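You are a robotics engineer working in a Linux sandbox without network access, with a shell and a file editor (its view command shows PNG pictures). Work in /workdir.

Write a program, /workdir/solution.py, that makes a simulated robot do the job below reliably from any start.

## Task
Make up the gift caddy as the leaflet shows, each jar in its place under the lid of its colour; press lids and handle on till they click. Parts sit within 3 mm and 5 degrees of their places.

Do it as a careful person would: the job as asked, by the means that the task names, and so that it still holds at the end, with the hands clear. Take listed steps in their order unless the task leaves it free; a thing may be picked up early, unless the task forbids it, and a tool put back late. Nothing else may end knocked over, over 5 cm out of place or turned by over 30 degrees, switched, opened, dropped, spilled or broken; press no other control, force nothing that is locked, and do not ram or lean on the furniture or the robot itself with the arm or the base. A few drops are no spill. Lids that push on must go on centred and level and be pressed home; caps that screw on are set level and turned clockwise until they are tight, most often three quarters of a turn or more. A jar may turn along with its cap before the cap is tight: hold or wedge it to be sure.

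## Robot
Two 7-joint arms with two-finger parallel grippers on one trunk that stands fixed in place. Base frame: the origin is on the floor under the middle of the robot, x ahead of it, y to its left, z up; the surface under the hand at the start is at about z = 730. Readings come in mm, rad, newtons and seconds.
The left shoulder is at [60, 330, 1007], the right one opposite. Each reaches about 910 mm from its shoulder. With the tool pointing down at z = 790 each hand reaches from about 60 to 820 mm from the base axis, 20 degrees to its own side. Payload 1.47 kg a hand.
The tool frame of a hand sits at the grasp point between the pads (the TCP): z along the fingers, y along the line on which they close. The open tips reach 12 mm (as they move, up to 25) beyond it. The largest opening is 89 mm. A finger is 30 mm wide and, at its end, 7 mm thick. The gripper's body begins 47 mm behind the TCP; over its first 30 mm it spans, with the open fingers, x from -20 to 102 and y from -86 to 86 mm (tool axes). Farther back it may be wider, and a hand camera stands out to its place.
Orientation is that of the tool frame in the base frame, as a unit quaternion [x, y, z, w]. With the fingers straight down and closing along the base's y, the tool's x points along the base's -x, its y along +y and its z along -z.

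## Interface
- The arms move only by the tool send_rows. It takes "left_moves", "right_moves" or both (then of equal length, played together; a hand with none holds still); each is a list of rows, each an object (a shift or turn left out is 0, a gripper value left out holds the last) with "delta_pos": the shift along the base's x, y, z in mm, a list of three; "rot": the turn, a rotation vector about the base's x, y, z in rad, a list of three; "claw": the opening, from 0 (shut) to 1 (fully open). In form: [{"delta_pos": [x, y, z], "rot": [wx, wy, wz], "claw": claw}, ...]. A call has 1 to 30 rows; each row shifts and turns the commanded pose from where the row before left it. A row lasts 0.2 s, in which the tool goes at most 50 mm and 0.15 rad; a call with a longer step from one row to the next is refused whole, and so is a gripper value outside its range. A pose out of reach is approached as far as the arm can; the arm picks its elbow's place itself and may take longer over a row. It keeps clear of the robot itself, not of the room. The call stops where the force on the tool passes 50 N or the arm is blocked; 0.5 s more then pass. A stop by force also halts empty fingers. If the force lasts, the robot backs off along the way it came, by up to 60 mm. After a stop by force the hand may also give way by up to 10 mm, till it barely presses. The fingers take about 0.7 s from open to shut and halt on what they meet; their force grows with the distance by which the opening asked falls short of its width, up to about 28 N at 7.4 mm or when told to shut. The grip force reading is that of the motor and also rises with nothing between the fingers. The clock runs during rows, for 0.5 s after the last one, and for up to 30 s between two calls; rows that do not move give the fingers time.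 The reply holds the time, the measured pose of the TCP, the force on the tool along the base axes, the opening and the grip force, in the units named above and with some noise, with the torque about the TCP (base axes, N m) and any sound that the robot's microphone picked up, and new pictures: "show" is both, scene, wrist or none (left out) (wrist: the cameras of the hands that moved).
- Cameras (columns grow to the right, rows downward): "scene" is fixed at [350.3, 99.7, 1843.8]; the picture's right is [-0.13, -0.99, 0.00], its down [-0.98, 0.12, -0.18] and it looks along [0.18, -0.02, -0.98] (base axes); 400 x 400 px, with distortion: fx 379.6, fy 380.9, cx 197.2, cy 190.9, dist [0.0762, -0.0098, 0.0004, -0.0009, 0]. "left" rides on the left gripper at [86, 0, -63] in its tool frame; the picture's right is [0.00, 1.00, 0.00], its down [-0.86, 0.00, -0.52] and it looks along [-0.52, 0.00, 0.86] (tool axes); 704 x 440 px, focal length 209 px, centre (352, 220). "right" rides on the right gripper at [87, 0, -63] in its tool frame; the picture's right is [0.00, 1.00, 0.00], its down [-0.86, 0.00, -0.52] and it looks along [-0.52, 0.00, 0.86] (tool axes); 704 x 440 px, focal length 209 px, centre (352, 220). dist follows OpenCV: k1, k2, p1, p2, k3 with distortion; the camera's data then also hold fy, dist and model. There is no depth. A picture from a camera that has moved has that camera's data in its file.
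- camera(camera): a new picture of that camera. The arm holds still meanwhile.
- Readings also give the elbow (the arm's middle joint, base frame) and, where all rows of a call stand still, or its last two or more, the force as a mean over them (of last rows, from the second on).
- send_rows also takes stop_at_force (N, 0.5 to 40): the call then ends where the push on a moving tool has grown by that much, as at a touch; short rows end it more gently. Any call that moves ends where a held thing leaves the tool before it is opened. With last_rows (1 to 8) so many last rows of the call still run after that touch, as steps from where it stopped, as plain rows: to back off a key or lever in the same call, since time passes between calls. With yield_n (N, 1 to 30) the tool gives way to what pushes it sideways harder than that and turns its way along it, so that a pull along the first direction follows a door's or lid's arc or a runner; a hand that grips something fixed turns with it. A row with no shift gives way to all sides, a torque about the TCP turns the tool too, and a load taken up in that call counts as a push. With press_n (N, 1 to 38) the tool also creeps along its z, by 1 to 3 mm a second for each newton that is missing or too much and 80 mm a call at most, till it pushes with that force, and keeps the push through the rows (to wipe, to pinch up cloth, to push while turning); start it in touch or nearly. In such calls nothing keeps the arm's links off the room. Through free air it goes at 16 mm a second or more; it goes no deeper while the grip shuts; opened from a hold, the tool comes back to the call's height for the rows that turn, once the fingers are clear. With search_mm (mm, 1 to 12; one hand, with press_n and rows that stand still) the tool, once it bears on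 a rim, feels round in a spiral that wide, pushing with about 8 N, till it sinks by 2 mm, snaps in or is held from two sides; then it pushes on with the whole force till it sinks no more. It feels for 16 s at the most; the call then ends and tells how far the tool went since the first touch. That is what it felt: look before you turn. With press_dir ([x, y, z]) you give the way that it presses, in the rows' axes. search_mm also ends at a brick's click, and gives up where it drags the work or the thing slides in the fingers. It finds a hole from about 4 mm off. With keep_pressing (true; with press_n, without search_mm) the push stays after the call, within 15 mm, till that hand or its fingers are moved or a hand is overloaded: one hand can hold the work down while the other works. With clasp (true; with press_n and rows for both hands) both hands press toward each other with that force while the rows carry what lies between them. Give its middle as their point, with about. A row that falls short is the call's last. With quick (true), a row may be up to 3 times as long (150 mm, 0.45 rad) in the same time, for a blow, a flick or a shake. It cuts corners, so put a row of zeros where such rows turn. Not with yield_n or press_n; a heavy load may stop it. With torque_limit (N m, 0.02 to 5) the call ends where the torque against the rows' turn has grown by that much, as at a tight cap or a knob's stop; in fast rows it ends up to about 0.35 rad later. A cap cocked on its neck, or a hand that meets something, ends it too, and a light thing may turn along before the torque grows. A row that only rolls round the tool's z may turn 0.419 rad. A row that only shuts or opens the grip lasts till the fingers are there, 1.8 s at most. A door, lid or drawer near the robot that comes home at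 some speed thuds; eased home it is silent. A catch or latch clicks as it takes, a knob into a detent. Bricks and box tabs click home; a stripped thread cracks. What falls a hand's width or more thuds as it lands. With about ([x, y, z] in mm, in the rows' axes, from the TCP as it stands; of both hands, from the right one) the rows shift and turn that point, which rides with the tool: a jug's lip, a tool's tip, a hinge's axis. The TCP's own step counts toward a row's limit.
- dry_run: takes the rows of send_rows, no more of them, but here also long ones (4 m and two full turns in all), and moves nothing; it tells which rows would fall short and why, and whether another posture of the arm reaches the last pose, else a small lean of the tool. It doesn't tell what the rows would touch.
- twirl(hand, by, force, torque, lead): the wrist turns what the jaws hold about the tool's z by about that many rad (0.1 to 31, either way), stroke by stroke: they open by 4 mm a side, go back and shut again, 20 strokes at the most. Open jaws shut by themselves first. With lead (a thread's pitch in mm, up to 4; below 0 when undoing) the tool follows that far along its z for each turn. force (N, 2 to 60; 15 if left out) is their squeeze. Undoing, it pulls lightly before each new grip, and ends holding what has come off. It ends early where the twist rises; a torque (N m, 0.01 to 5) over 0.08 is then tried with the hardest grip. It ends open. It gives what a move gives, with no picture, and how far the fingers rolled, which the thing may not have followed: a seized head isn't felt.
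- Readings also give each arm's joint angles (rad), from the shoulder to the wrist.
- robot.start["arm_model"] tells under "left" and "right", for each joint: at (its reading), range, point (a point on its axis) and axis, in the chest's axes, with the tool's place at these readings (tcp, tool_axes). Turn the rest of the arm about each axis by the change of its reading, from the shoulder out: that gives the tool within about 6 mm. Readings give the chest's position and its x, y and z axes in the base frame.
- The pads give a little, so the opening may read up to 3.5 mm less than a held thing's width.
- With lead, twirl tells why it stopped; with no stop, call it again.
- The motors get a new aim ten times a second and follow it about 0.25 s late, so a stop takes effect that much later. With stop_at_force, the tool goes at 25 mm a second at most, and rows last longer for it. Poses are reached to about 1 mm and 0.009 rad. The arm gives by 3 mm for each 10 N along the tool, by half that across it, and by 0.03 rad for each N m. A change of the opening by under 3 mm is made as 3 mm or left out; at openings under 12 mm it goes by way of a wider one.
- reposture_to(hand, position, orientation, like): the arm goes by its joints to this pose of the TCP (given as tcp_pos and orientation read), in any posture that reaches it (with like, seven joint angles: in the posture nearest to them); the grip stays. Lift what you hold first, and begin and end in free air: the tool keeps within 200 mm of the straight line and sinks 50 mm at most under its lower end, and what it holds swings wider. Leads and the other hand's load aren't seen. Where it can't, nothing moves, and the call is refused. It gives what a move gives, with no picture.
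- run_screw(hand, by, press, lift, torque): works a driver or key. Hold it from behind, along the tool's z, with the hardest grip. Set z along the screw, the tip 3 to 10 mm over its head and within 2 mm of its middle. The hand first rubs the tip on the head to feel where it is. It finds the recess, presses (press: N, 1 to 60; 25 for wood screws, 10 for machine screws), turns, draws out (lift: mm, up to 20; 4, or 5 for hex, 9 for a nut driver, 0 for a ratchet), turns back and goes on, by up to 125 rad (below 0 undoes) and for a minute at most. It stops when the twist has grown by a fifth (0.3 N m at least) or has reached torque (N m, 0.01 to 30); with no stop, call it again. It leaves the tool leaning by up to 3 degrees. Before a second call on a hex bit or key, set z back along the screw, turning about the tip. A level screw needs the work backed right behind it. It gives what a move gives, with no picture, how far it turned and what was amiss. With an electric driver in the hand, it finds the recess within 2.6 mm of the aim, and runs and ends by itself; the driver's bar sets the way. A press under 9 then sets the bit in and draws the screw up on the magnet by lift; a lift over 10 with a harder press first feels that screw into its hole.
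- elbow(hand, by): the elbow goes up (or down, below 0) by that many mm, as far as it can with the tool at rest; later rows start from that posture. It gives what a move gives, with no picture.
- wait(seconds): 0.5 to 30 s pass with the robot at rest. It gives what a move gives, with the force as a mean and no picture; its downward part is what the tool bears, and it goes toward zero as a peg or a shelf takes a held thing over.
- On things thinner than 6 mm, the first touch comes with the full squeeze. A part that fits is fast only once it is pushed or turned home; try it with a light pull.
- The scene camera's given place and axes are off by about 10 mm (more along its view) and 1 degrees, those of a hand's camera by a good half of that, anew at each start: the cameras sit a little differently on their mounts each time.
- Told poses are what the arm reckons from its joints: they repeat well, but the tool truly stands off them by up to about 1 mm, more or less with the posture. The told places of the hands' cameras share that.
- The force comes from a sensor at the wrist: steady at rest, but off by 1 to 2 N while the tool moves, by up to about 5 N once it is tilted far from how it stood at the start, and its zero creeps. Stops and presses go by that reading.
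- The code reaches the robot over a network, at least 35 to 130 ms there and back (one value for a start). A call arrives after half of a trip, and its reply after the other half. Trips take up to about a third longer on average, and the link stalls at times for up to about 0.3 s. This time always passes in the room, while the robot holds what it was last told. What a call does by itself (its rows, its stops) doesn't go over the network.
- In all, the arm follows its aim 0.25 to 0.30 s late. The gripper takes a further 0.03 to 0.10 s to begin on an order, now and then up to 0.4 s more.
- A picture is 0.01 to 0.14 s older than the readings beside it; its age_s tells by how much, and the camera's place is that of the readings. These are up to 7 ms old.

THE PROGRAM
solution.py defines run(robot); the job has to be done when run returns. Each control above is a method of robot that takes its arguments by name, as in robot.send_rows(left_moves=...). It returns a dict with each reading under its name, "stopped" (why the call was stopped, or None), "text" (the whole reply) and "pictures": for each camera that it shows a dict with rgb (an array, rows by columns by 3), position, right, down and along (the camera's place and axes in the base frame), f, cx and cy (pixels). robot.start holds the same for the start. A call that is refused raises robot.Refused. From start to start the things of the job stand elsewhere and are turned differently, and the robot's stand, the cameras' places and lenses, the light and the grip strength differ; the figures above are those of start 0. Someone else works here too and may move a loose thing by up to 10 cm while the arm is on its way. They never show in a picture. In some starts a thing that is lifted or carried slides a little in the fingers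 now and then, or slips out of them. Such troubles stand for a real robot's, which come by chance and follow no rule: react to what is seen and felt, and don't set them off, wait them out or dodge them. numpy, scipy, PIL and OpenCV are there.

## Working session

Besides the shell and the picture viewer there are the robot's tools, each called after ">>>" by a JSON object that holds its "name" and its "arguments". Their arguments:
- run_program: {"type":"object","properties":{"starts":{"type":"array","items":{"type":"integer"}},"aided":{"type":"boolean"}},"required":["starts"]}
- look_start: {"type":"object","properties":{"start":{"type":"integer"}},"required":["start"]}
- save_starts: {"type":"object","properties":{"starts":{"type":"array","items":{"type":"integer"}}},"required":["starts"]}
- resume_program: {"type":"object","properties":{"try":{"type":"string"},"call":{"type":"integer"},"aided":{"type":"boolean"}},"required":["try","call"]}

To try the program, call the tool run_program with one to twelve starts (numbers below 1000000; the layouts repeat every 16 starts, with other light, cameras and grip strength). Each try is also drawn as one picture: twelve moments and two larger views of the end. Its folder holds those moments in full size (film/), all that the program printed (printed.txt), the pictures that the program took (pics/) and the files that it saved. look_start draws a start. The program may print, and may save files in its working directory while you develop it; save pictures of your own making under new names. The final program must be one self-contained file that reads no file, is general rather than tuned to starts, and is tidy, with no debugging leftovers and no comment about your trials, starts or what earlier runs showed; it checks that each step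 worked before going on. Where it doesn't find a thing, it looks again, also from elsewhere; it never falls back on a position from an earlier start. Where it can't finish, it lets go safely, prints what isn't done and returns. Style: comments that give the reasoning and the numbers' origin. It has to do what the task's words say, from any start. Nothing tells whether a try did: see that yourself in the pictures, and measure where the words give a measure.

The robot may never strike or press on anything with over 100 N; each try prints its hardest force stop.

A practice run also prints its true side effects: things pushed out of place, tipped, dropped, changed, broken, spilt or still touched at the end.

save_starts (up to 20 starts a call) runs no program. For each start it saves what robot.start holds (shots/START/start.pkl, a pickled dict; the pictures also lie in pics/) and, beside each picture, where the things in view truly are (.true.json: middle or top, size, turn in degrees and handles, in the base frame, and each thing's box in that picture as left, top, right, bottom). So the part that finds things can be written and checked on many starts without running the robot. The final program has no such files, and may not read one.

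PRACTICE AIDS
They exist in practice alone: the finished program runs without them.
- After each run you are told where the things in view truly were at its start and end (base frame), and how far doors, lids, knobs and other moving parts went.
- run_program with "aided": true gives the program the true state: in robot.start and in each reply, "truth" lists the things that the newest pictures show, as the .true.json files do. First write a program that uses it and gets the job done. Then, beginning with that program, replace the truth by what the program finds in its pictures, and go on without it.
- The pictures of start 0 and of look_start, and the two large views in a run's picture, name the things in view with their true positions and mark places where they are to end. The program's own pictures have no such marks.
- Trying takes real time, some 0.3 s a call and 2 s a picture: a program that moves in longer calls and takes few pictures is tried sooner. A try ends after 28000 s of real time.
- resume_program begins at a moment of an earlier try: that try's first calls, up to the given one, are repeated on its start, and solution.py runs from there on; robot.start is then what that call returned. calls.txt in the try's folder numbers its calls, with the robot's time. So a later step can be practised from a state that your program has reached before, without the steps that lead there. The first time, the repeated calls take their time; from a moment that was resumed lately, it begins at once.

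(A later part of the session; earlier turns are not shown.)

```bash
cd /workdir && ls && ls runs | tail -5 && wc -l src/* && python tl.py 028
```

```text
ba.py
build.py
cal.pkl
cal0.pkl
cases.py
common.py
dev_log.py
dv.py
ed.py
ev.py
exp.py
finds.py
kin.py
lib.py
logs.py
mc.py
mcd.py
mkcases.py
mkworlds.py
mkworlds2.py
old
ortho.py
pics
rp.py
runs
shots
show.py
solution.py
src
start0
survey_tmp.py
sv.py
t_bias.py
t_cal.py
t_col.py
t_find.py
t_fing.py
t_foot.py
t_id.py
t_inhand.py
t_loc.py
t_lying.py
t_map.py
t_plan.py
t_search.py
t_shape.py
t_shape2.py
t_show.py
t_slide.py
t_slips.py
t_tmp.py
t_tmp2.py
t_track.py
t_up.py
tl.py
tmp
tr.py
v
x_cfg.py
x_drop.py
028_start19
028_start21
028_start23
028_start27
028_start30
    94 src/10_geometry.py
    81 src/20_kinematics.py
   157 src/30_solids.py
    87 src/35_kit.py
    61 src/40_hand.py
   156 src/50_vision.py
    71 src/55_calibration.py
    63 src/60_search.py
   181 src/62_reading.py
   153 src/65_things.py
   153 src/70_arm.py
   255 src/75_table.py
   132 src/80_planning.py
   652 src/90_job.py
  2296 total
028_start18 
  69:SLIP long divider; F78(595,34)ERR5
  130:SLIP first short divider; F1(550,18)
  172:SLIP second short divider; F91(543,26); 198:stopped in row 7 (left hand): the arm was blocked (forearm on s
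  227:SLIP handle; F0(660,-339) | 259 t592 cpu 97
028_start19 
  42:SLIP long divider; F94(671,-445)ERR509; 98:aside pink l; 110:no hand can set long divider upright; FAIL!
  119:SLIP first short divider; F71(550,83)ERR16; 175:aside yellow; 185:aside green ; 196:aside pink j; 204:stopped in row 1 (left hand): the arm was blocked (forearm on s; 204:left hand didn't get there: stopped in row 1 (left hand): arm was blocked (forearm on something outside); commanded pose is now measured one; 210:aside pink j; 226:no hand can take second short divider to its place; FAIL!; 228:no hand can take second short divider to its place; FAIL!
  236:SLIP handle; F90(604,-219) | 293 t901 cpu 361
028_start21 
  42:SLIP long divider; F7(666,78)
  78:SLIP first short divider; F89(555,81)
  132:SLIP second short divider; F89(506,83)
  187:SLIP handle; F91(595,-196) | 245 t576 cpu 107
028_start23 
  42:SLIP long divider; F97(557,109)ERR9
  104:SLIP first short divider; F89(567,96); 140:left hand has no clear way; 141:first short divider can't be brought to its place; 142:first short divider can't be brought to its place; 143:first short divider can't be brought to its place; 144:first short divider can't be brought to its place; 145:first short divider can't be brought to its place; 146:first short divider can't be brought to its place; 147:first short divider can't be brought to its place; 148:first short divider can't be brought to its place; FAIL!; 148:aside pink j; 149:left hand has no clear way; 150:aside pink j; 150:left hand has no clear way; 151:aside pink j; 151:left hand has no clear way; 152:aside pink j; 152:left hand has no clear way; 153:aside pink j; 153:left hand has no clear way; 154:aside pink j; 154:left hand has no clear way; 155:aside pink j; 155:left hand has no clear way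; 156:aside pink j; 156:left hand has no clear way; 157:aside pink j; 157:left hand has no clear way; 158:aside pink j; 158:left hand has no clear way; FAIL!; 158:no hand can take handle to its place; FAIL! | 
028_start27 
  55:SLIP long divider; F1(590,129)
  93:SLIP first short divider; F90(567,118)
  147:SLIP second short divider; F99(497,131); 154:aside pink l; 165:drag; F89(463,122)
  223:SLIP handle; F92(575,-168); 261:left hand has no clear way; 262:handle can't be brought to its place; 263:handle can't be brought to its place; 264:handle can't be brought to its place; 265:handle can't be brought to its place; 266:handle can't be brought to its place; 267:handle can't be brought to its place | 289 t745 cpu 208
028_start30 
  42:SLIP long divider; F141(641,97); 49:aside red ja; 52:red jar moved; F0(552,372); 65:drag; F89(646,104); 85:drag; F88(648,153); 99:drag; F88(651,202)
  160:SLIP first short divider; F52(576,92); 211:drag; F52(576,91); 232:drag; F55(578,92); 250:drag; F52(576,92); 270:drag; F52(576,92); 290:drag; F51(575,92); 310:drag; F52(576,92); 352:drag; F52(576,92); 394:drag; F57(579,95); 412:drag; F52(575,92); 432:drag; F52(576,92); 474:drag; F52(576,93); 508:drag; F52(576,93); 528:drag; F52(576,93); 570:drag; F51(575,93); 612:drag; F56(580,97)ERR5; 630:no hand can set first short divider upright; FAIL!
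  639:SLIP handle; F88(658,-230); 677:left hand has no clear way | 699 t2075 cpu 616
```

```bash
cd /workdir && cat src/90_job.py
```

```text
# ---------------------------------------------------------------- the job

class Job(Table):

    # ------------------------------------------------------------ getting about

    def way_to(self, arm, goal, then=(), like=None, styles=None):
        """An empty hand rather swings, which also sets its posture. A full one rather goes straight,
        and if it can, high enough for a load that slides."""
        obstacles = self.obstacles(arm)
        ways = (route(arm, arm.joints, arm.pose, goal, arm.skin(slide), obstacles, swings, then, like)
                for slide in ((SLIDE, 0) if arm.load else (0,)) for swings in styles or (not arm.load, bool(arm.load)))
        return next(filter(None, ways), None)

    def travel(self, arm, way):
        if not way:
            raise Trouble(f"the {arm.side} hand has no clear way")
        if not way.swings:
            arm.move(*way.up, *way.down)
        elif arm.move(*way.up) and arm.swing(way.down[0], way.joints):
            arm.move(*way.down[1:])
        elif not arm.stopped:
            # The robot has refused the swing.
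            arm.move(way.up[0])
            return self.travel(arm, self.way_to(arm, way.down[-1], way.then, styles=[False]))
        if arm.load:
            self.check_hold(arm)
        if arm.stopped or steps_between(arm.pose, way.down[-1], 12) > 1:
            raise Trouble(f"the {arm.side} hand didn't get there: {arm.stopped or 'out of reach'}")

    def retire(self, arm):
        """Takes an arm to its resting place. Where there is no way, the other arm goes first, and
        then this one goes by some place high over the table."""
        if np.linalg.norm((arm.pose - arm.rest)[:3, 3]) < 10:
            return
        way = self.way_to(arm, arm.rest)
        for mover, via in [(arm.partner, arm.partner.rest)] + [(arm, T) for T in overviews(arm)]:
            detour = not way and self.way_to(mover, via)
            if detour:
                self.travel(mover, detour)
                way = self.way_to(arm, arm.rest)
        self.travel(arm, way)

    def visit(self, arm, poses):
        """Takes the empty hand to the first of the poses that it can get to, and looks."""
        obstacles = self.obstacles(arm)
        for T in poses:
            if arm.reaches(T) and clearance(carry(T, hand_skin(89)), obstacles) > 25:
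                way = self.way_to(arm, T)
                if way:
                    self.travel(arm, way)
                    arm.grip(WIDE_OPEN)
                    return [self.look(arm)]
        return []

    def watch(self, arm, thing):
        """Has the free hand look at what the other one holds, from beside its fingers."""
        T, blind = thing.pose, arm.partner.hand() + self.solids(thing)
        points = carry(T, thing.kind.shape.edges[::6, :3])
        target = points.mean(axis=0) - 25 * UP

        def merit(tool):
            eye = carry(tool, CAMERA_AT)
            seen = ~np.any([solid.hides(eye, points) for solid in blind], axis=0)
            return seen.mean() * (0.3 + abs(unit(target - eye) @ thing.parent.pose[:3, 1])) / np.linalg.norm(target - eye) * (eye[2] - TABLE) ** 0.5

        bearings = arm.bearing(target) + np.arange(-60, 61, 15)
        poses = [outlook(target, *how) for how in itertools.product(bearings, (35, 45, 55), (230, 290))]
        return self.visit(arm, sorted(poses, key=merit, reverse=True))

    def lookouts(self, place):
        """The hands that are free to look at a place, the nearer one first."""
        return sorted((arm for arm in self.arms if not arm.load), key=lambda arm: np.linalg.norm(place - arm.linkage.shoulder))

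    def tour(self, arm, stops):
        """The views from some stops, each a list of poses to choose from."""
        if not arm.partner.load:
            self.retire(arm.partner)
        return [view for poses in stops for view in self.visit(arm, poses)]

    def search_at(self, thing, T, looks=2):
        """The sightings of a thing from three sides of where it is thought to be. One that lies off
        to the side counts half, and is followed up."""
        place = carry(T, thing.kind.shape.middle)
        arm = self.lookouts(place)[0]
        views = self.tour(arm, [outlooks(arm, place, aside) for aside in (0, -50, 50)])
        if not views:
            return []
        plan = Plan(views, place[:2] - 250, place[:2] + 250)
        # What falls may have pushed its neighbours away.
        for part in self.jars + self.lids:
            if (part is not thing and not part.parent and np.linalg.norm(part.pose[:3, 3] - place) < 220
                    and self.fitted(part, views, dict(x=4, y=4))[1] < FAINT):
                for merit, moved in self.locate(part, plan, thing):
                    if merit > SURE:
                        part.lay(moved)
        found = self.locate(thing, plan)
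        for merit, T in found:
            if looks > 1 and np.linalg.norm((carry(T, thing.kind.shape.middle) - place)[:2]) > 40:
                return [(merit / 2, T)] + self.search_at(thing, T, looks - 1)
        return found

    def find_again(self, thing):
        """Searches for a thing at its last place; while it shows at best faintly, also all over the table."""
        dbg("find again", thing.name)
        found = self.search_at(thing, thing.pose)
        for arm in self.lookouts(thing.pose[:3, 3]):
            if not any(merit > SURE for merit, _ in found):
                views = self.tour(arm, [[T] for T in overviews(arm)])
                for merit, T in self.locate(thing, Plan(views, *WHOLE_TOP)) if views else ():
                    found += [(merit / 2, T)] + self.search_at(thing, T)
        merit, T = max(found, key=lambda seen: seen[0], default=(0, None))
        if merit < SURE / 2:
            raise Trouble(f"can't find the {thing.name}")
        thing.lay(T)
        dbg("found", thing.name, round(tilt_of(thing.pose)), thing.pose[:3, 3].round(), truth=(thing, thing.pose))

    # ------------------------------------------------------------ taking and leaving

    def check_hold(self, arm):
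        thing = arm.load
        if arm.opening < 0.5 * thing.kind.width:
            # The arm stops about half a second after a thing has left it.
            place = thing.pose[:2, 3] + np.clip((thing.origin - thing.pose)[:2, 3], -70, 70)
            thing.lay(pose((*place, thing.origin[2, 3]), thing.origin[:3, :3]))
            arm.load, thing.lost = None, True
            raise Trouble(f"the {thing.name} slipped out of the fingers")

    def choose(self, thing, start, goals, arms=None, kind=None):
        """How a thing is most easily taken at the start and put at one of the goals; None if it
        can't be. In a tight spot a round thing is also tried from the sides between the usual ones."""
        kind, arms = kind or thing.kind, arms or [arm for arm in self.arms if not arm.load]
        tries = (self.best_choice(thing, kind, arms, start, goals, aside) for aside in ((0, 5, -5) if kind.is_round else (0,)))
        return next(filter(None, tries), None)

    def best_choice(self, thing, kind, arms, start, goals, aside):
        options = []
        poses = [T @ standing(0, 0, 0, aside) @ turn for T in kind.as_gripped(start) for turn in kind.turns]
        for arm in arms:
            # The other arm will go out of the way, unless it still holds the thing.
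            before, after = (self.obstacles(arm, thing, other_rests=rests) for rests in (not arm.partner.load, True))
            for grasp in kind.grasps:
                takes = [(cost, T) for cost, T in easiest(arm, poses, grasp, kind.gaps[0], before, 3)
                         if can_close(T @ grasp, kind, before)]
                puts = takes and easiest(arm, [goal @ turn for goal in goals for turn in kind.turns], grasp, kind.gaps[1], after, 3)
                # A grasp is the safer the deeper, the nearer the middle and the more square-on it is.
                risk = np.linalg.norm(grasp[:3, 3]) / 8 + 40 * (1 - np.abs(grasp[:3, 1]).max())
                options += [(a + b + risk + np.linalg.norm(turn_between(A, B)) / 2, arm, before, after, grasp, A, B)
                            for a, A in takes for b, B in puts]
        for cost, arm, before, after, grasp, A, B in sorted(options, key=lambda option: option[0])[:12]:
            above, over = backed(A @ grasp, RISE), raised(B @ grasp, RISE)
            loaded = np.vstack([hand_skin(kind.width), carry(inverse(grasp), kind.shape.skin)])
            # Either the arm begins in a usual posture, or in that which leads to one at the goal.
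            backward = (way[-1] for q in itertools.islice(arm.linkage.postures(over), 1)
                        for way in [straight(arm, q, over, above)] if way)
            for joints in itertools.chain(itertools.islice(arm.linkage.postures(above), 2), backward):
                if (route(arm, joints, above, over, loaded, after, False, [B @ grasp]) and
                        route(arm, arm.rest_joints, arm.rest, above, hand_skin(kind.gaps[0]), before, True, [A @ grasp], joints)):
                    dbg(f"{thing.name}: {arm.side} cost {cost:.1f} tilt {180 - tilt_of(A @ grasp):.0f} x {grasp[0, 3]:.0f}",
                        f"yaw {yaw_of(A @ grasp):.0f} -> {yaw_of(B @ grasp):.0f}", joints)
                    return Choice(arm, kind, grasp, inverse(start) @ A, joints, B)
        return None

    def free_spots(self, thing, rests, count):
        """A thing's poses on some bare places with room for the fingers, the handiest first."""
        spots = np.array(list(itertools.product(range(400, 701, 30), range(-270, 391, 30), [TABLE + 8])))
        room = np.min([solid.distance(spots) for solid in self.solids(thing) + self.ground[:1]], axis=0)
        # Half way to the caddy both arms are likely to reach it.
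        aim = (thing.pose + 2 * self.caddy.pose)[:3, 3] / 3 * (0.75, 1, 1)
        spots = sorted(spots[room > max(62, thing.kind.half + 10)], key=lambda spot: np.linalg.norm(spot - aim))
        return [standing(x, y, TABLE) @ rest for x, y, _ in spots[:3 * count:3] for rest in rests]

    def move_aside(self, thing, suits):
        """Sets a loose thing down on a bare spot that suits; tells whether there was a way."""
        stays_put = thing.kind.is_round or thing.kind.lies is not None
        grips = [thing.kind, thing.kind.spare] * (stays_put and not thing.parent)
        for grip, goal in itertools.product(filter(None, grips), self.free_spots(thing, thing.kind.rests, 10)):
            choice = self.choose(thing, thing.pose, [goal], kind=grip)
            if choice and suits(choice.goal):
                dbg("aside", thing.name)
                self.take(thing, choice)
                self.set_down(choice.arm, [choice.goal])
                return True
        return False

    def drag(self, thing, gain):
        """Presses the shut fingertips on a thing that lies, and draws it some way over the table:
        to where it has more room, or in from afar. Tells whether there was a way with such a gain."""
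        if thing.parent or thing.kind is JARS or not thing.colour:
            return False
        points, others = carry(thing.pose, thing.kind.shape.skin[:, :3]), self.solids(thing) + self.ground[:1]

        def merit(shift):
            gaps = np.min([solid.distance(points + shift) for solid in others], axis=0)
            return gaps.clip(max=30).mean() + 3 * min(0, gaps.min()) - 0.3 * max(0, (points + shift)[:, 0].mean() - 700)

        along = unit(thing.pose[:3, 2 if thing in self.jars else 0] * (1, 1, 0))
        merits = {turn: (merit(DRAG / 2 * spin(UP, turn) @ along) + merit(DRAG * spin(UP, turn) @ along)) / 2 for turn in range(0, 360, 20)}
        for turn in sorted(merits, key=merits.get, reverse=True)[:5]:
            way = spin(UP, turn) @ along
            # A jar rolls half as far as the tips go, so they begin a little behind its top.
            spot = carry(thing.pose, thing.kind.paint[:, :3].mean(axis=0)) - 10 * way + 50 * UP
            depth = 100 * min(solid.entry(spot, [spot - 100 * UP])[0] for solid in thing.solids())
            if depth == 100 or merits[turn] < merit(0) + gain:
                continue
            for lean, aside, arm in itertools.product((0, 15, 30, 45, 58, 68), (0, 30, -30, 60, -60, 90, -90), self.arms):
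                T = fingertips_on(spot - depth * UP, tool_axes(arm.bearing(spot) + aside, lean))
                end, obstacles = shifted(T, DRAG * way), self.obstacles(arm, thing, other_rests=True)
                if all(easiest(arm, [between(T, end, share)], pose(), 0, obstacles, 1) for share in (0, 0.5, 1)):
                    dbg("  drag", arm.side, T[:3, 3], way, lean, aside, round(merits[turn] - merit(0), 1))
                    self.retire(arm.partner)
                    arm.grip(0)
                    self.travel(arm, self.way_to(arm, backed(T, RISE), [T, end]))
                    thing.lost = True
                    if not arm.move(raised(T, 10), raised(T, -22), step=5, guard=3):
                        dbg("   touch", (arm.pose - T)[:3, 3], arm.force - arm.idle_force)
                        arm.wipe(DRAG * way)
                        dbg("   wiped", (arm.pose - T)[:3, 3], arm.force - arm.idle_force)
                    arm.move(backed(arm.pose, RISE), step=15)
                    thing.put(shifted(thing.pose, DRAG * way))
                    self.find_again(thing)
                    return True
        return False

    def make_room(self, thing):
        """Does what it can to give the fingers room at a thing, and tells whether it could. A short
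        divider may go in before its twin; the nearest jar or lid can go to a bare spot."""
        skin = carry(thing.pose, thing.kind.shape.skin)
        gaps = {part: clearance(skin, part.solids(), 90) for part in self.parts if part is not thing and not part.parent}
        near = sorted((part for part in gaps if gaps[part] < 90), key=gaps.get)
        for part in near:
            if part.kind is thing.upright_kind is SHORT and gaps[part] < 40:
                self.install(part)
                return True
        return self.drag(thing, 3) or any(
            self.move_aside(part, lambda T: clearance(skin, part.kind.shape.at(T), 100) == 100) for part in near) or self.drag(thing, -1)

    def take_by(self, thing, method, failure):
        """Takes a thing by the choice that the method gives for its pose. Where there is none, the
        thing is first set down where there is one, or else its neighbours are taken away."""
        for _ in range(16):
            choice = method(thing.pose)
            if choice:
                self.take(thing, choice)
                return choice
            if thing.parent in self.arms or not (self.move_aside(thing, method) or self.make_room(thing)):
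                break
        raise Impasse(failure)

    def set_upright(self, thing):
        """Takes up a thing that has fallen over. A jar or lid is set on a bare spot, turned as far as
        one grip can turn it. Anything else stays in the hand, for the other one to take it over."""
< truncated lines 255-373 >
..., views, dict(x=3, z=4, pitch=3), pads)
        slid = max((self.fitted(thing, views, dict(x=7, z=7, pitch=7), pads, raised(thing.pose, -by))
                    for by in np.linspace(0, SLIDE, 3)), key=lambda pair: pair[1])
        has_slid = slid[1] > max(kept[1] + 0.12, 0.6 * SURE)
        dbg("  in hand", len(views), round(kept[1], 2), round(slid[1], 2), "SLID" * has_slid, (slid[0] - thing.pose)[:3, 3], truth=(thing, thing.pose))
        return (slid if has_slid else kept)[0], has_slid

    def sight(self, arm):
        """Looks where the caddy is now and how the load sits in the fingers. Gives the views.

        The hand's own camera sees a flat part edge-on and tells depth to only 3 mm. So the other
        hand comes to look from the side, but for a jar or lid that has had no mishap and shows no slide."""
        thing, views = arm.load, [self.look(arm)]
        doubted = arm.mishaps or not thing.kind.is_round
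        if doubted or self.in_hand(arm, views)[1]:
            views += self.watch(arm.partner, thing)
            T, has_slid = self.in_hand(arm, views)
            thing.put(T if has_slid or doubted else thing.pose, arm)
            dbg("  held", truth=(thing, thing.pose))
        if thing is self.handle:
            self.refit(thing, views, dict(x=1, y=1, z=1, roll=0.5, pitch=0.5, yaw=0.5))
        known, spans = self.caddy.pose, dict(x=8, y=8, yaw=3)
        if not self.refit(self.caddy, views, spans):
            # Either it has been moved, or the light is poor.
            self.find_again(self.caddy)
            if steps_between(known, self.caddy.pose, 10) > 1:
                raise Trouble("the caddy has been moved")
            self.caddy.put(self.fitted(self.caddy, views, spans)[0])
        return views

    def confirm(self, part, hands, spans):
        """Checks that a part sits in the caddy as it was meant to; in doubt also from another side.
        The pictures tell its height to about 3 mm."""
        meant, views = part.local, [self.look(hand) for hand in hands]
        for aside in (None, -30 * hands[0].sign):
            part.local = meant
            if aside:
                views += self.visit(hands[0], outlooks(hands[0], part.pose[:3, 3], aside))
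            self.refit(self.caddy, views, dict(x=5, y=5, yaw=2))
            seen = self.refit(part, views, spans)
            if seen and carry(part.local - meant, part.kind.shape.skin)[:, 2].max() < 5:
                return
        part.lost = not seen
        raise Trouble(f"the {part.name} doesn't sit right")

    def lower(self, arm, goal, guard=4):
        """Moves the load to a pose, gently, and tells how far above it the load has stopped."""
        thing = arm.load
        arm.move(raised(goal, -1.5) @ inverse(thing.local), step=3, guard=guard)
        self.check_hold(arm)
        dbg("  lowered", (thing.pose - goal)[:3, 3], arm.force - arm.idle_force, bool(arm.stopped))
        return (thing.pose - goal)[2, 3]

    def line_up(self, arm, goal, *heights):
        thing = arm.load
        arm.move(*[raised(goal, height) @ inverse(thing.local) for height in heights], step=5, guard=4)
        self.check_hold(arm)

    # ------------------------------------------------------------ the steps

    def seat_of(self, thing):
        """The pose in which the hand lets a thing go at its place."""
        T = raised(self.caddy.pose @ thing.seat, CARD_FALL * (thing is self.card))
        return pose(T[:3, 3]) if thing.upright_kind.is_round else T

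    def is_seated(self, part):
        """Whether a flat part stands in its slot, or a jar anywhere in its cell."""
        kind, seat = part.upright_kind, self.caddy.pose @ part.seat
        corners = list(itertools.product((-kind.half, kind.half), [0], (0, 40)))
        miss = min(np.linalg.norm(carry(part.pose - seat @ turn, corners), axis=1).max() for turn in kind.turns)
        return miss < (12 if kind is JARS else 5) and kind not in (LIDS, HANDLES)

    def turn_caddy(self, home):
        """Takes the caddy and sets it down near its home, facing the robot as nearly as one
        hand can manage. The handle goes in most easily with the caddy at -8 degrees."""
        caddy = self.caddy
        left = abs(wrapped(yaw_of(caddy.pose) + 8))
        yaws = [-8] + [yaw for yaw in (0, -16, 8, -24, 16, 24, -156, 156, -164, 164) if abs(wrapped(yaw + 8)) < left - 5]
        for yaw, shift in itertools.product(yaws, itertools.product((-15, -30, 0), (0, 15, -15, 30))):
            goal = standing(*(home + shift), TABLE, yaw)
            clear = clearance(carry(goal, CADDY.skin), self.solids(caddy) + self.ground[:1]) > 10
            choice = clear and self.choose(caddy, caddy.pose, [goal])
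            if choice:
                dbg("caddy goal", shift, yaw)
                self.take(caddy, choice)
                return self.set_down(choice.arm, [goal])
        raise Trouble("no hand can turn the caddy")

    def face_caddy(self):
        """Sets the empty caddy anew if its pocket faces away, where no hand could slot the card in,
        or if the handle, which takes the longest reach, could not be brought to it with a little to
        spare. So far out an arm barely spans half a turn, so it may go by stages."""
        home = self.caddy.pose[:2, 3]
        for _ in range(3):
            nudged = self.caddy.pose @ standing(4, 0, 0, 2)
            if abs(yaw_of(nudged)) < 30 and self.choose(self.handle, self.handle.pose, [nudged @ self.handle.seat]):
                return
            self.persist(self.turn_caddy, home)

    def put_jar(self, arm, jar):
        turn, _ = self.bring(arm, FLOOR + JAR_HEIGHT)
        seat = self.seat_of(jar) @ turn
        self.line_up(arm, seat, (jar.pose - seat)[2, 3] - 3, 8)
        if arm.stopped or self.lower(arm, seat) > 8:
            raise Trouble(f"the {jar.name} doesn't go into its cell")
        self.let_go(arm, self.caddy)
        jar.put(pose((*jar.pose[:2, 3], TABLE + FLOOR)), self.caddy)
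        self.confirm(jar, [arm], dict(x=8, y=8))

    def put_lid(self, arm, lid):
        jar = self.jars[self.lids.index(lid)]
        turn, views = self.bring(arm, LIDS_TOP, back=60)
        self.refit(jar, views, dict(x=8, y=8))
        home = pose(jar.pose[:3, 3] + LID_HOME * UP) @ turn
        self.line_up(arm, home, (lid.pose - home)[2, 3] - 2, 16)
        # A lid that has slid over the neck stops 2 mm short of home, one on the neck's rim 10 mm.
        if arm.stopped or self.lower(arm, home) > 6.5:
            raise Trouble(f"the {lid.name} caught on the jar's rim")
        clicked, grip = arm.press(22, 7), arm.pose
        self.let_go(arm, self.caddy)
        lid.put(pose((*lid.pose[:2, 3], home[2, 3])), self.caddy)
        if not clicked:
            self.push_home(arm, lid, LID_HEIGHT)
        self.centre(arm, lid, grip)
        jar.put(raised(lid.pose, -LID_HOME), self.caddy)

    def centre(self, arm, lid, grip):
        """A jar has 7 mm of play in its cell, so it is shifted by its closed lid till it stands in
        the middle. Lid and caddy are measured in one picture, and the hand returns to the very
        pose that it gripped in; that way the camera's own errors drop out."""
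        for tries_left in range(3, -1, -1):
            arm.move(raised(grip, RISE))
            left_at, views = lid.pose, [self.look(arm)]
            seen = self.refit(self.caddy, views, dict(x=5, y=5, yaw=2)) and self.refit(lid, views, dict(x=9, y=9))
            miss, sprung = ((T - lid.pose)[:3, 3] * (1, 1, 0) for T in (self.seat_of(lid), left_at))
            dbg("  miss", miss, seen, truth=(lid, self.seat_of(lid)))
            if not seen or np.linalg.norm(miss) < 1.3 or not tries_left:
                break
            if np.linalg.norm(sprung) > 3:
                grip = shifted(grip, -sprung)
            if arm.move(raised(grip, RISE - 10), grip, step=5, guard=4):
                arm.grip(0)
                grip = shifted(arm.pose, miss)
                arm.move(raised(arm.pose, 4), raised(grip, 4), grip, step=3, guard=12)
                lid.put(shifted(lid.pose, miss), self.caddy)
                grip = arm.pose
                arm.grip(LIDS.gaps[1])
        if np.linalg.norm(miss) > 3:
            print(f"The {lid.name} stands {np.linalg.norm(miss):.0f} mm off its place.")

    def put_flat(self, arm, part):
        """Slots in a divider or the card. Each is only 2 or 3 mm shorter than its slot, so one
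        corner goes in first, a little inside; that end is then laid against the slot's end, drawn
        back by the play, and the other end let down. The card also slides down the caddy's wall."""
        is_card = part is self.card
        mouth, play = (POCKET_TOP - POCKET_FLOOR - CARD_FALL, 1.5) if is_card else (RIM - FLOOR, 1.0)
        turn, _ = self.bring(arm, LIDS_TOP if is_card else RIM)
        seat, end = self.seat_of(part) @ turn, -np.sign(part.local[0, 0])
        slope = np.degrees(5.5 / part.kind.half)    # 11 mm between the two corners

        def at(along, height, tipped=1, across=2 * is_card):
            tip = swung(Y, end * slope * tipped, end * part.kind.half * X)
            return seat @ pose((end * along, across, height)) @ tip @ inverse(part.local)

        clear = (part.pose - seat)[2, 3] - 3
        entered = arm.move(at(-2.5, clear, 1, -5 * is_card), at(-2.5, mouth + 6, 1, -5 * is_card), step=5, guard=4)
        entered = entered and arm.move(at(-2.5, mouth + 5), at(-2.5, mouth - 7), step=2, guard=6)
        dbg("  entered", entered, (inverse(seat) @ part.pose)[:3, 3], arm.force - arm.idle_force)
        if entered:
            arm.move(at(play + 1.5, mouth - 7), step=2, guard=6)
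            dbg("  flush", (inverse(seat) @ part.pose)[:3, 3], arm.force - arm.idle_force, bool(arm.stopped))
            seat = shifted(seat, seat[:3, 0] * end * 1.5)
            arm.move(at(0, mouth - 7), at(0, mouth - 7, 0), step=2, guard=6)
            dbg("  level", (inverse(seat) @ part.pose)[:3, 3], arm.force - arm.idle_force, bool(arm.stopped))
        if not entered or self.lower(arm, seat, guard=8) > 5:
            raise Trouble(f"the {part.name} doesn't go into its slot")
        self.let_go(arm, self.caddy)
        part.local = part.seat @ turn
        self.confirm(part, [arm, arm.partner], dict(x=3, y=1, z=6, roll=3, pitch=3))
        part.local = part.seat @ turn

    def put_handle(self, arm, handle):
        turn, _ = self.bring(arm, SOCKET_TOP)
        seat = self.seat_of(handle) @ turn
        self.line_up(arm, seat, (handle.pose - seat)[2, 3] - 3)
        # The sockets leave each leg 1 mm of play; if one lands on the rim, the hand feels around.
        for x, y, yaw in ((0, 0, 0), (1.4, 0, 0), (-1.4, 0, 0), (0, 1.4, 0), (0, -1.4, 0), (0, 0, 0.6), (0, 0, -0.6)):
            self.line_up(arm, seat @ standing(x, y, 0, yaw), SOCKET_TOP - HANDLE_HOME + 6)
            if self.lower(arm, seat @ standing(x, y, 0, yaw)) < 8:
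                break
        else:
            raise Trouble("the handle doesn't go into its sockets")
        clicked = arm.press(22, 5)
        self.let_go(arm, self.caddy)
        handle.put(seat, self.caddy)
        if not clicked:
            self.push_home(arm, handle, BAR + 8)

    def push_home(self, arm, thing, top):
        """Presses on the middle of a thing's top with the shut fingertips, for a catch that takes
        more than the pads' friction passes on."""
        for lean in (0, 6, 12):
            touch = fingertips_on(carry(thing.pose, top * UP), arm.pose[:3, :3] @ spin(Y, lean))
            if arm.reaches(raised(touch, 15)):
                break
        arm.grip(0)
        arm.move(raised(touch, 15), raised(touch, -4), step=3, guard=4)
        dbg("  tips on", (arm.pose - touch)[:3, 3], arm.force - arm.idle_force)
        clicked = arm.press(38, 8)
        arm.move(raised(touch, RISE - 20))
        arm.grip(thing.kind.gaps[1])
        if not clicked:
            raise Trouble(f"the {thing.name} didn't click")

    def install(self, part):
        put = (self.put_jar if part in self.jars else self.put_lid if part in self.lids
               else self.put_handle if part is self.handle else self.put_flat)
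        if not part.parent and self.is_seated(part):
            # It was out of sight for a while, or has fallen into its place.
            part.put(pose((*part.pose[:2, 3], TABLE + part.seat[2, 3]), part.pose[:3, :3]), self.caddy)
        else:
            if part.parent not in self.arms or part.kind is not part.upright_kind:
                self.fetch(part)
            put(part.parent, part)
        part.done = True

    def regroup(self, keep):
        """Gets ready for another try. A jar or lid is set down, to be gripped anew, unless it is the
        one to keep and has failed only once in this grip. Then all that has gone astray is looked for."""
        for arm in self.arms:
            thing = arm.load
            if thing:
                self.check_hold(arm)
            if thing and thing.upright_kind.is_round and (thing not in keep or thing.kind.righted or arm.mishaps > 1):
                self.set_down(arm, self.free_spots(thing, arm.mishaps < 2 and thing.kind.righted or thing.kind.rests, 4))
        for thing in [self.caddy] + self.parts:
            if thing.lost:
                self.find_again(thing)

    def persist(self, step, *how):
        """Tries a step up to ten times."""
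        for tries_left in range(9, -1, -1):
            try:
                self.regroup(how)
                return step(*how)
            except Trouble as trouble:
                dbg("TROUBLE", trouble)
                if not tries_left or isinstance(trouble, Impasse):
                    raise
                for arm in self.arms:
                    if arm.load:
                        arm.mishaps += 1
                        arm.move(raised(arm.pose, 25), step=10, guard=10)

    def stand_down(self):
        """Puts what a hand still holds back where it came from, or else on a bare spot, and takes both hands away."""
        for arm in self.arms:
            thing = arm.load
            for spots in ([thing.origin], self.free_spots(thing, thing.kind.rests, 10)) if thing else ():
                with contextlib.suppress(Trouble, self.robot.Refused):
                    if arm.load:
                        self.lower(arm, self.hover(arm, spots, 25))
                        self.let_go(arm, None)
            with contextlib.suppress(Trouble, self.robot.Refused):
                self.retire(arm)

    def run(self):
        try:
            self.survey()
            self.face_caddy()
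            for part in self.parts:
                if not part.done:
                    self.persist(self.install, part)
        except (Trouble, self.robot.Refused) as trouble:
            print(f"Stopped: {trouble}. Not in place: {', '.join(part.name for part in self.parts if not part.done)}.")
        self.stand_down()


def run(robot):
    Job(robot).run()
```

```bash
cd /workdir && cat src/80_planning.py src/70_arm.py
```

```text
# ---------------------------------------------------------------- planning

RISE = 45.0     # things are reached and left by at least this much of straight way up
SLIDE = 20.0    # about as far as a thing can slide down between the pads and still be held
# Where one hand can hold a thing for the other to take: between the shoulders, above all else.
MEETINGS = [standing(x, y, TABLE + 210) @ turn for x, y in ((480, 0), (480, 90), (540, 40)) for turn in ANY_WAY[::2]]
DRAG = 50.0     # a stroke of the fingertips; after a longer one they would run off a rolling jar
HOVER = SLIDE + 8       # how far above its surroundings a load waits for the last look


def strain(arm, T, opening, obstacles, spare):
    """How awkward it is for the hand to come straight down to T; infinite if it can't, with some
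    mm and degrees to spare."""
    twist = abs(wrapped(yaw_of(T) - arm.bearing(T[:3, 3])))
    lean = 180 - tilt_of(T)
    # The last joint turns by 172 degrees either way; a leaning hand's camera meets the arm sooner.
    if twist + spare > (168 if lean < 10 else 133) or not (arm.reaches(T, spare) and arm.reaches(backed(T, RISE), spare)):
        return np.inf
    gap = 12.0
    for height in (0, 15, RISE):
        gap = clearance(carry(backed(T, height), hand_skin(opening)), obstacles, gap)
        if gap < 0.1 + spare / 3:
            return np.inf
    return 14 / gap + twist / 45 + lean / 12 + max(0, arm.linkage.stretch(raised(T, RISE)) - 590) / 10


def easiest(arm, poses, grasp, opening, obstacles, count, spare=3):
    """The easiest few of a thing's poses at which the hand can hold it by this grasp, with their strain."""
    rated = sorted(((strain(arm, T @ grasp, opening, obstacles, spare), T) for T in poses), key=lambda pair: pair[0])
    fitting = ((cost, T) for cost, T in rated if cost < np.inf
               and any(clearance(arm.links(q), obstacles) > spare for q in arm.linkage.postures(T @ grasp)))
    return list(itertools.islice(fitting, count))


def can_close(T, kind, obstacles):
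    """Whether nothing else stands between the fingers when they come to grip a thing."""
    return all(clearance(carry(T, hand_skin(opening)), obstacles, 1) > 0 for opening in range(kind.width, kind.gaps[0], 6))


def drawn_in(arm, T, by=0):
    """T, drawn toward the table's front middle by some mm, or as far as the arm's reach demands."""
    inward = unit(np.r_[300 - T[0, 3], -T[1, 3], 0])
    return shifted(T, inward * max(by, 1.3 * (arm.linkage.stretch(T) + 2 - arm.FARTHEST)))


def straight(arm, joints, *poses):
    """The joints every 25 mm on a straight way from pose to pose; None if the arm can't follow."""
    way = [joints]
    for A, B in zip(poses, poses[1:]):
        for share in np.linspace(0, 1, steps_between(A, B, 25) + 1)[1:]:
            way.append(arm.linkage.follow(way[-1], between(A, B, share)))
            if way[-1] is None:
                return None
    return way


@dataclasses.dataclass
class Way:
    up: list                # the poses up to where the hand crosses over
    down: list              # the poses from where it has crossed
    joints: np.ndarray      # the arm's joints when it has crossed
    swings: bool            # whether it crosses by the joints rather than in a straight line
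    then: list              # the poses to which it can go on


def route(arm, joints, start, goal, skin, obstacles, swings, then=(), like=None):
    """The lowest clear way from start to goal that goes up, across and down, and from which the arm
    can go straight on to some further poses; None if there is none. A swing by the joints gets more
    room, since its way is less exactly known, and must keep a load upright; it ends in a posture
    like the given joints, else in one of the usual ones."""
    margin = 22 if swings else 9

    def tools(way):
        return [arm.linkage.forward(q)[0] for q in way]

    def gap(way):
        return min(clearance(carry(T, skin), obstacles) for T in tools(way))

    def room(way):
        return min(clearance(arm.links(q), obstacles) for q in way)

    def crossings(q, A, B):
        if not swings:
            yield straight(arm, q, A, B)
            return
        for end in arm.linkage.postures(B) if like is None else (straight(arm, like, goal, B) or [])[-1:]:
            way = list(np.linspace(q, end, int(np.abs(end - q).max() / 0.04) + 2))
            if not arm.load or all(T[2, :3] @ start[2, :3] > 0.93 for T in tools(way)):
                yield way

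    for inset, rise in itertools.product((0, 60, 130), (0, 15, 30, 50, 75, 100, 130, 165, 200, 240)):
        level = min(start[2, 3], goal[2, 3]) + rise
        up, down = ([raised(T, min(RISE, height)), drawn_in(arm, raised(T, height), inset)]
                    for T in (start, goal) for height in [max(0, level - T[2, 3])])
        if min(clearance(carry(T, skin), obstacles) for T in (up[1], down[1])) < margin:
            continue
        lifting = straight(arm, joints, start, up[0])
        rising = lifting and straight(arm, lifting[-1], *up)
        for crossing in crossings(rising[-1], up[1], down[1]) if rising else ():
            sinking = crossing and gap(crossing) > margin - 2 and straight(arm, crossing[-1], down[1], down[0])
            ending = sinking and straight(arm, sinking[-1], down[0], goal, *then)
            if (ending and gap(rising[1:] + sinking) > 0
                    and room(lifting + rising + crossing + sinking + ending) > min(0, room([joints]) - 2)):
                return Way(up, [down[1], down[0], goal], crossing[-1], swings, then)
    return None


@dataclasses.dataclass
class Choice:
    """How to take a thing."""
    arm: Arm
    kind: Kind
    grasp: np.ndarray       # the tool's pose in the thing's frame ...
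    turn: np.ndarray        # ... after this turn of the thing, which leaves it the same
    joints: np.ndarray      # the posture in which the arm comes above it
    goal: np.ndarray        # the pose that it can then be brought to


def outlook(target, bearing, slope, distance):
    """The tool's pose from which its camera sees the target along a bearing, at `slope` degrees
    from straight down. The target then shows in the upper half of the picture, clear of the fingers."""
    ray, axes = tool_axes(bearing, slope)[:, 2], tool_axes(bearing, slope + 8)
    return pose(target - distance * ray - axes @ CAMERA_AT, axes)


def outlooks(arm, target, aside):
    """Poses for a look at a target, the best first: steeply from the front, or flatly from some
    degrees aside, which shows heights."""
    return [outlook(target, arm.bearing(target) + aside * share, slope, distance)
            for share in (1, 0.5) for slope in ((35, 25, 15) if aside else (15, 28, 40)) for distance in (290, 350)]


# ---------------------------------------------------------------- one arm

class Trouble(Exception):
    """A step did not work out."""


class Impasse(Trouble):
    """A step can't be done, so that trying it again is of no use."""


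class Arm:
    """Moves one arm and keeps its latest readings. Every move starts from the measured pose, so
    what a stop or a sagging load did to the commanded pose never adds up."""

    FARTHEST, NEAREST = 637.0, 215.0     # shoulder to wrist, with some bend left in the elbow

    def __init__(self, robot, side):
        self.robot, self.side, self.sign = robot, side, 1 if side == "left" else -1
        self.linkage = Linkage(robot.start, side)
        self.rest = pose((350, self.sign * 320, 980), tool_axes(0, 10))
        self.rest_joints = next(self.linkage.postures(self.rest))
        self.load, self.white, self.partner = None, None, None
        self.clicked, self.mishaps = False, 0       # since it has gripped its load
        self.note(robot.start)
        self.idle_force = self.force
        told = robot.start["pictures"][side]
        axes = Rotation.from_matrix(np.c_[told["right"], told["down"], told["along"]]).as_matrix()
        self.mount = inverse(self.pose) @ pose(told["position"], axes)

    def read(self, reply):
        self.note(reply)
        self.partner.note(reply)

    def note(self, reply):
        own = {key[len(self.side) + 1:]: value for key, value in reply.items() if key.startswith(self.side + "_")}
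        self.pose = pose(own["tcp_pos"], Rotation.from_quat(own["orientation"]).as_matrix())
        self.force, self.joints = np.array(own["force"]), np.array(own["joint angles"])
        self.opening, self.stopped = own["opening"], reply["stopped"]
        self.clicked |= "snap" in (reply.get("heard") or "")

    def send(self, rows, **options):
        for first in range(0, len(rows), 30):
            reply = self.robot.send_rows(**{self.side + "_moves": rows[first:first + 30]}, **options)
            self.read(reply)
            if self.stopped:
                break
        return reply

    def move(self, *goals, step=35.0, guard=None):
        """Goes straight from pose to pose, `step` mm a row; with a guard (N) only until it feels
        that much. Tells whether it went the whole way."""
        if all(steps_between(self.pose, goal, 2.5) == 1 for goal in goals) and not guard:
            return True
        rows = []
        for A, B in zip((self.pose, *goals), goals):
            count = steps_between(A, B, step)
            rows += [dict(delta_pos=list((B - A)[:3, 3] / count), rot=list(turn_between(A, B) / count))] * count
        self.send(rows, **({"stop_at_force": guard} if guard else {}))
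        return not self.stopped

    def swing(self, goal, joints):
        """Goes by the joints, which also puts the elbow in its place. Tells whether it got there."""
        try:
            self.read(self.robot.reposture_to(hand=self.side, position=list(goal[:3, 3]), like=list(joints),
                                              orientation=list(Rotation.from_matrix(goal[:3, :3]).as_quat())))
        except self.robot.Refused:
            return False
        return not self.stopped

    def grip(self, opening):
        if abs(opening - self.opening) > 1.5:
            self.send([dict(claw=min(1.0, opening / WIDE_OPEN))])

    def press(self, most, deepest):
        """Pushes straight down until it hears a click (True), or feels `most` N or has sunk by
        `deepest` mm (False), and eases off again.

        The arm gives about 1 mm for each newton, mostly at its shoulder. So the push is made as a
        turn about the shoulder, and what still pulls sideways is taken out from step to step;
        otherwise the hand would drag the work along."""
        anchor, lever = self.pose, self.pose[:3, 3] - self.linkage.shoulder
        turn = 3.5 * np.cross(UP, lever) / (lever[:2] @ lever[:2])
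        total = np.r_[-(self.force - self.idle_force)[2] * UP, 0, 0, 0]
        while not self.clicked and total[2] > -2 * most - deepest:
            push, off = self.force - self.idle_force, (anchor - self.pose)[:3, 3]
            if push[2] > most or off[2] > deepest:
                break
            shift = np.cross(turn, lever) + (0.7 * off + 0.12 * push) * (1, 1, 0)
            self.send([dict(delta_pos=list(shift), rot=list(turn))])
            total += np.r_[shift, turn]
            dbg("   press", self.force - self.idle_force, (self.pose - anchor)[:3, 3], self.clicked)
            if self.stopped:
                return self.clicked     # a stop eases off by itself
        # The hand stays as deep as it has sunk, or it would lift the work.
        total[2] += max(0, (anchor - self.pose)[2, 3] - 1)
        self.send([dict(delta_pos=list(-total[:3] / 4), rot=list(-total[3:] / 4))] * 4)
        return self.clicked

    def wipe(self, shift):
        """Goes along at 20 mm a second, pressing down with 5 N."""
        count = int(np.linalg.norm(shift) / 4)
        rows = [dict(delta_pos=[0, 0, 0])] * 4 + [dict(delta_pos=list(shift / count))] * count
        self.send(rows, press_n=5, press_dir=[0, 0, -1], yield_n=15)

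    def picture(self):
        # A picture is up to 0.14 s older than its readings, so the hand first comes to rest.
        reply = self.send([dict(delta_pos=[0, 0, 0])] * 2, show="wrist")
        self.idle_force = self.force
        return reply["pictures"][self.side]

    def view(self, picture, tool, hidden_by=()):
        own = [solid.placed(tool) for solid in fingers(self.opening) + HAND_BODY[:1]]
        return View(picture, tool @ self.mount, own + list(hidden_by), self.white)

    def reaches(self, T, spare=0):
        return self.NEAREST + spare < self.linkage.stretch(T) < self.FARTHEST - spare

    def bearing(self, place):
        """The direction (degrees) from the shoulder to a place."""
        out = place - self.linkage.shoulder
        return np.degrees(np.arctan2(out[1], out[0]))

    def bends(self, joints):
        """The arm's course from shoulder to hand as rows of point and radius, as the cameras see
        it. The housings of elbow and wrist stand out along their axes, to the arm's own side."""
        T, points, axes = self.linkage.forward(joints)
        elbow, wrist, out = points[3], points[5], self.sign * axes
        forearm = out[4] * np.sign(out[4] @ (wrist - elbow))
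        return np.array([(*points[1], 62), (*elbow, 60), (*(elbow + 78 * out[3]), 66),
                         (*(wrist - 275 * forearm + 65 * out[3]), 48), (*(wrist - 250 * forearm), 48),
                         (*(wrist - 165 * forearm), 42), (*(wrist + 62 * out[5]), 42), (*wrist, 44),
                         (*carry(T, -self.linkage.wrist_back * UP), 44), (*carry(T, -170 * UP), 44)])

    def links(self, joints):
        """The arm as a string of balls, no more than 35 mm apart."""
        bends = self.bends(joints)
        return np.vstack([np.linspace(a, b, int(np.linalg.norm(b - a) / 35) + 2) for a, b in zip(bends, bends[1:])])

    def hand(self, T=None):
        return [solid.placed(self.pose if T is None else T) for solid in fingers(self.opening) + HAND_BODY + [HAND_CAMERA]]

    def solids(self, at_rest=False):
        T, joints = (self.rest, self.rest_joints) if at_rest else (self.pose, self.joints)
        bends = self.bends(joints)
        return self.hand(T) + [tube(a[3] + 10, a[:3], b[:3]) for a, b in zip(bends, bends[1:])]

    def skin(self, slide=0):
        """The hand with what it holds, in the tool frame; the load also as if it had slid down."""
        held = [carry(inverse(self.pose) @ raised(self.load.pose, -by), self.load.kind.shape.skin)
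                for by in {0, slide} if self.load]
        return np.vstack([hand_skin(round(self.opening))] + held)
```

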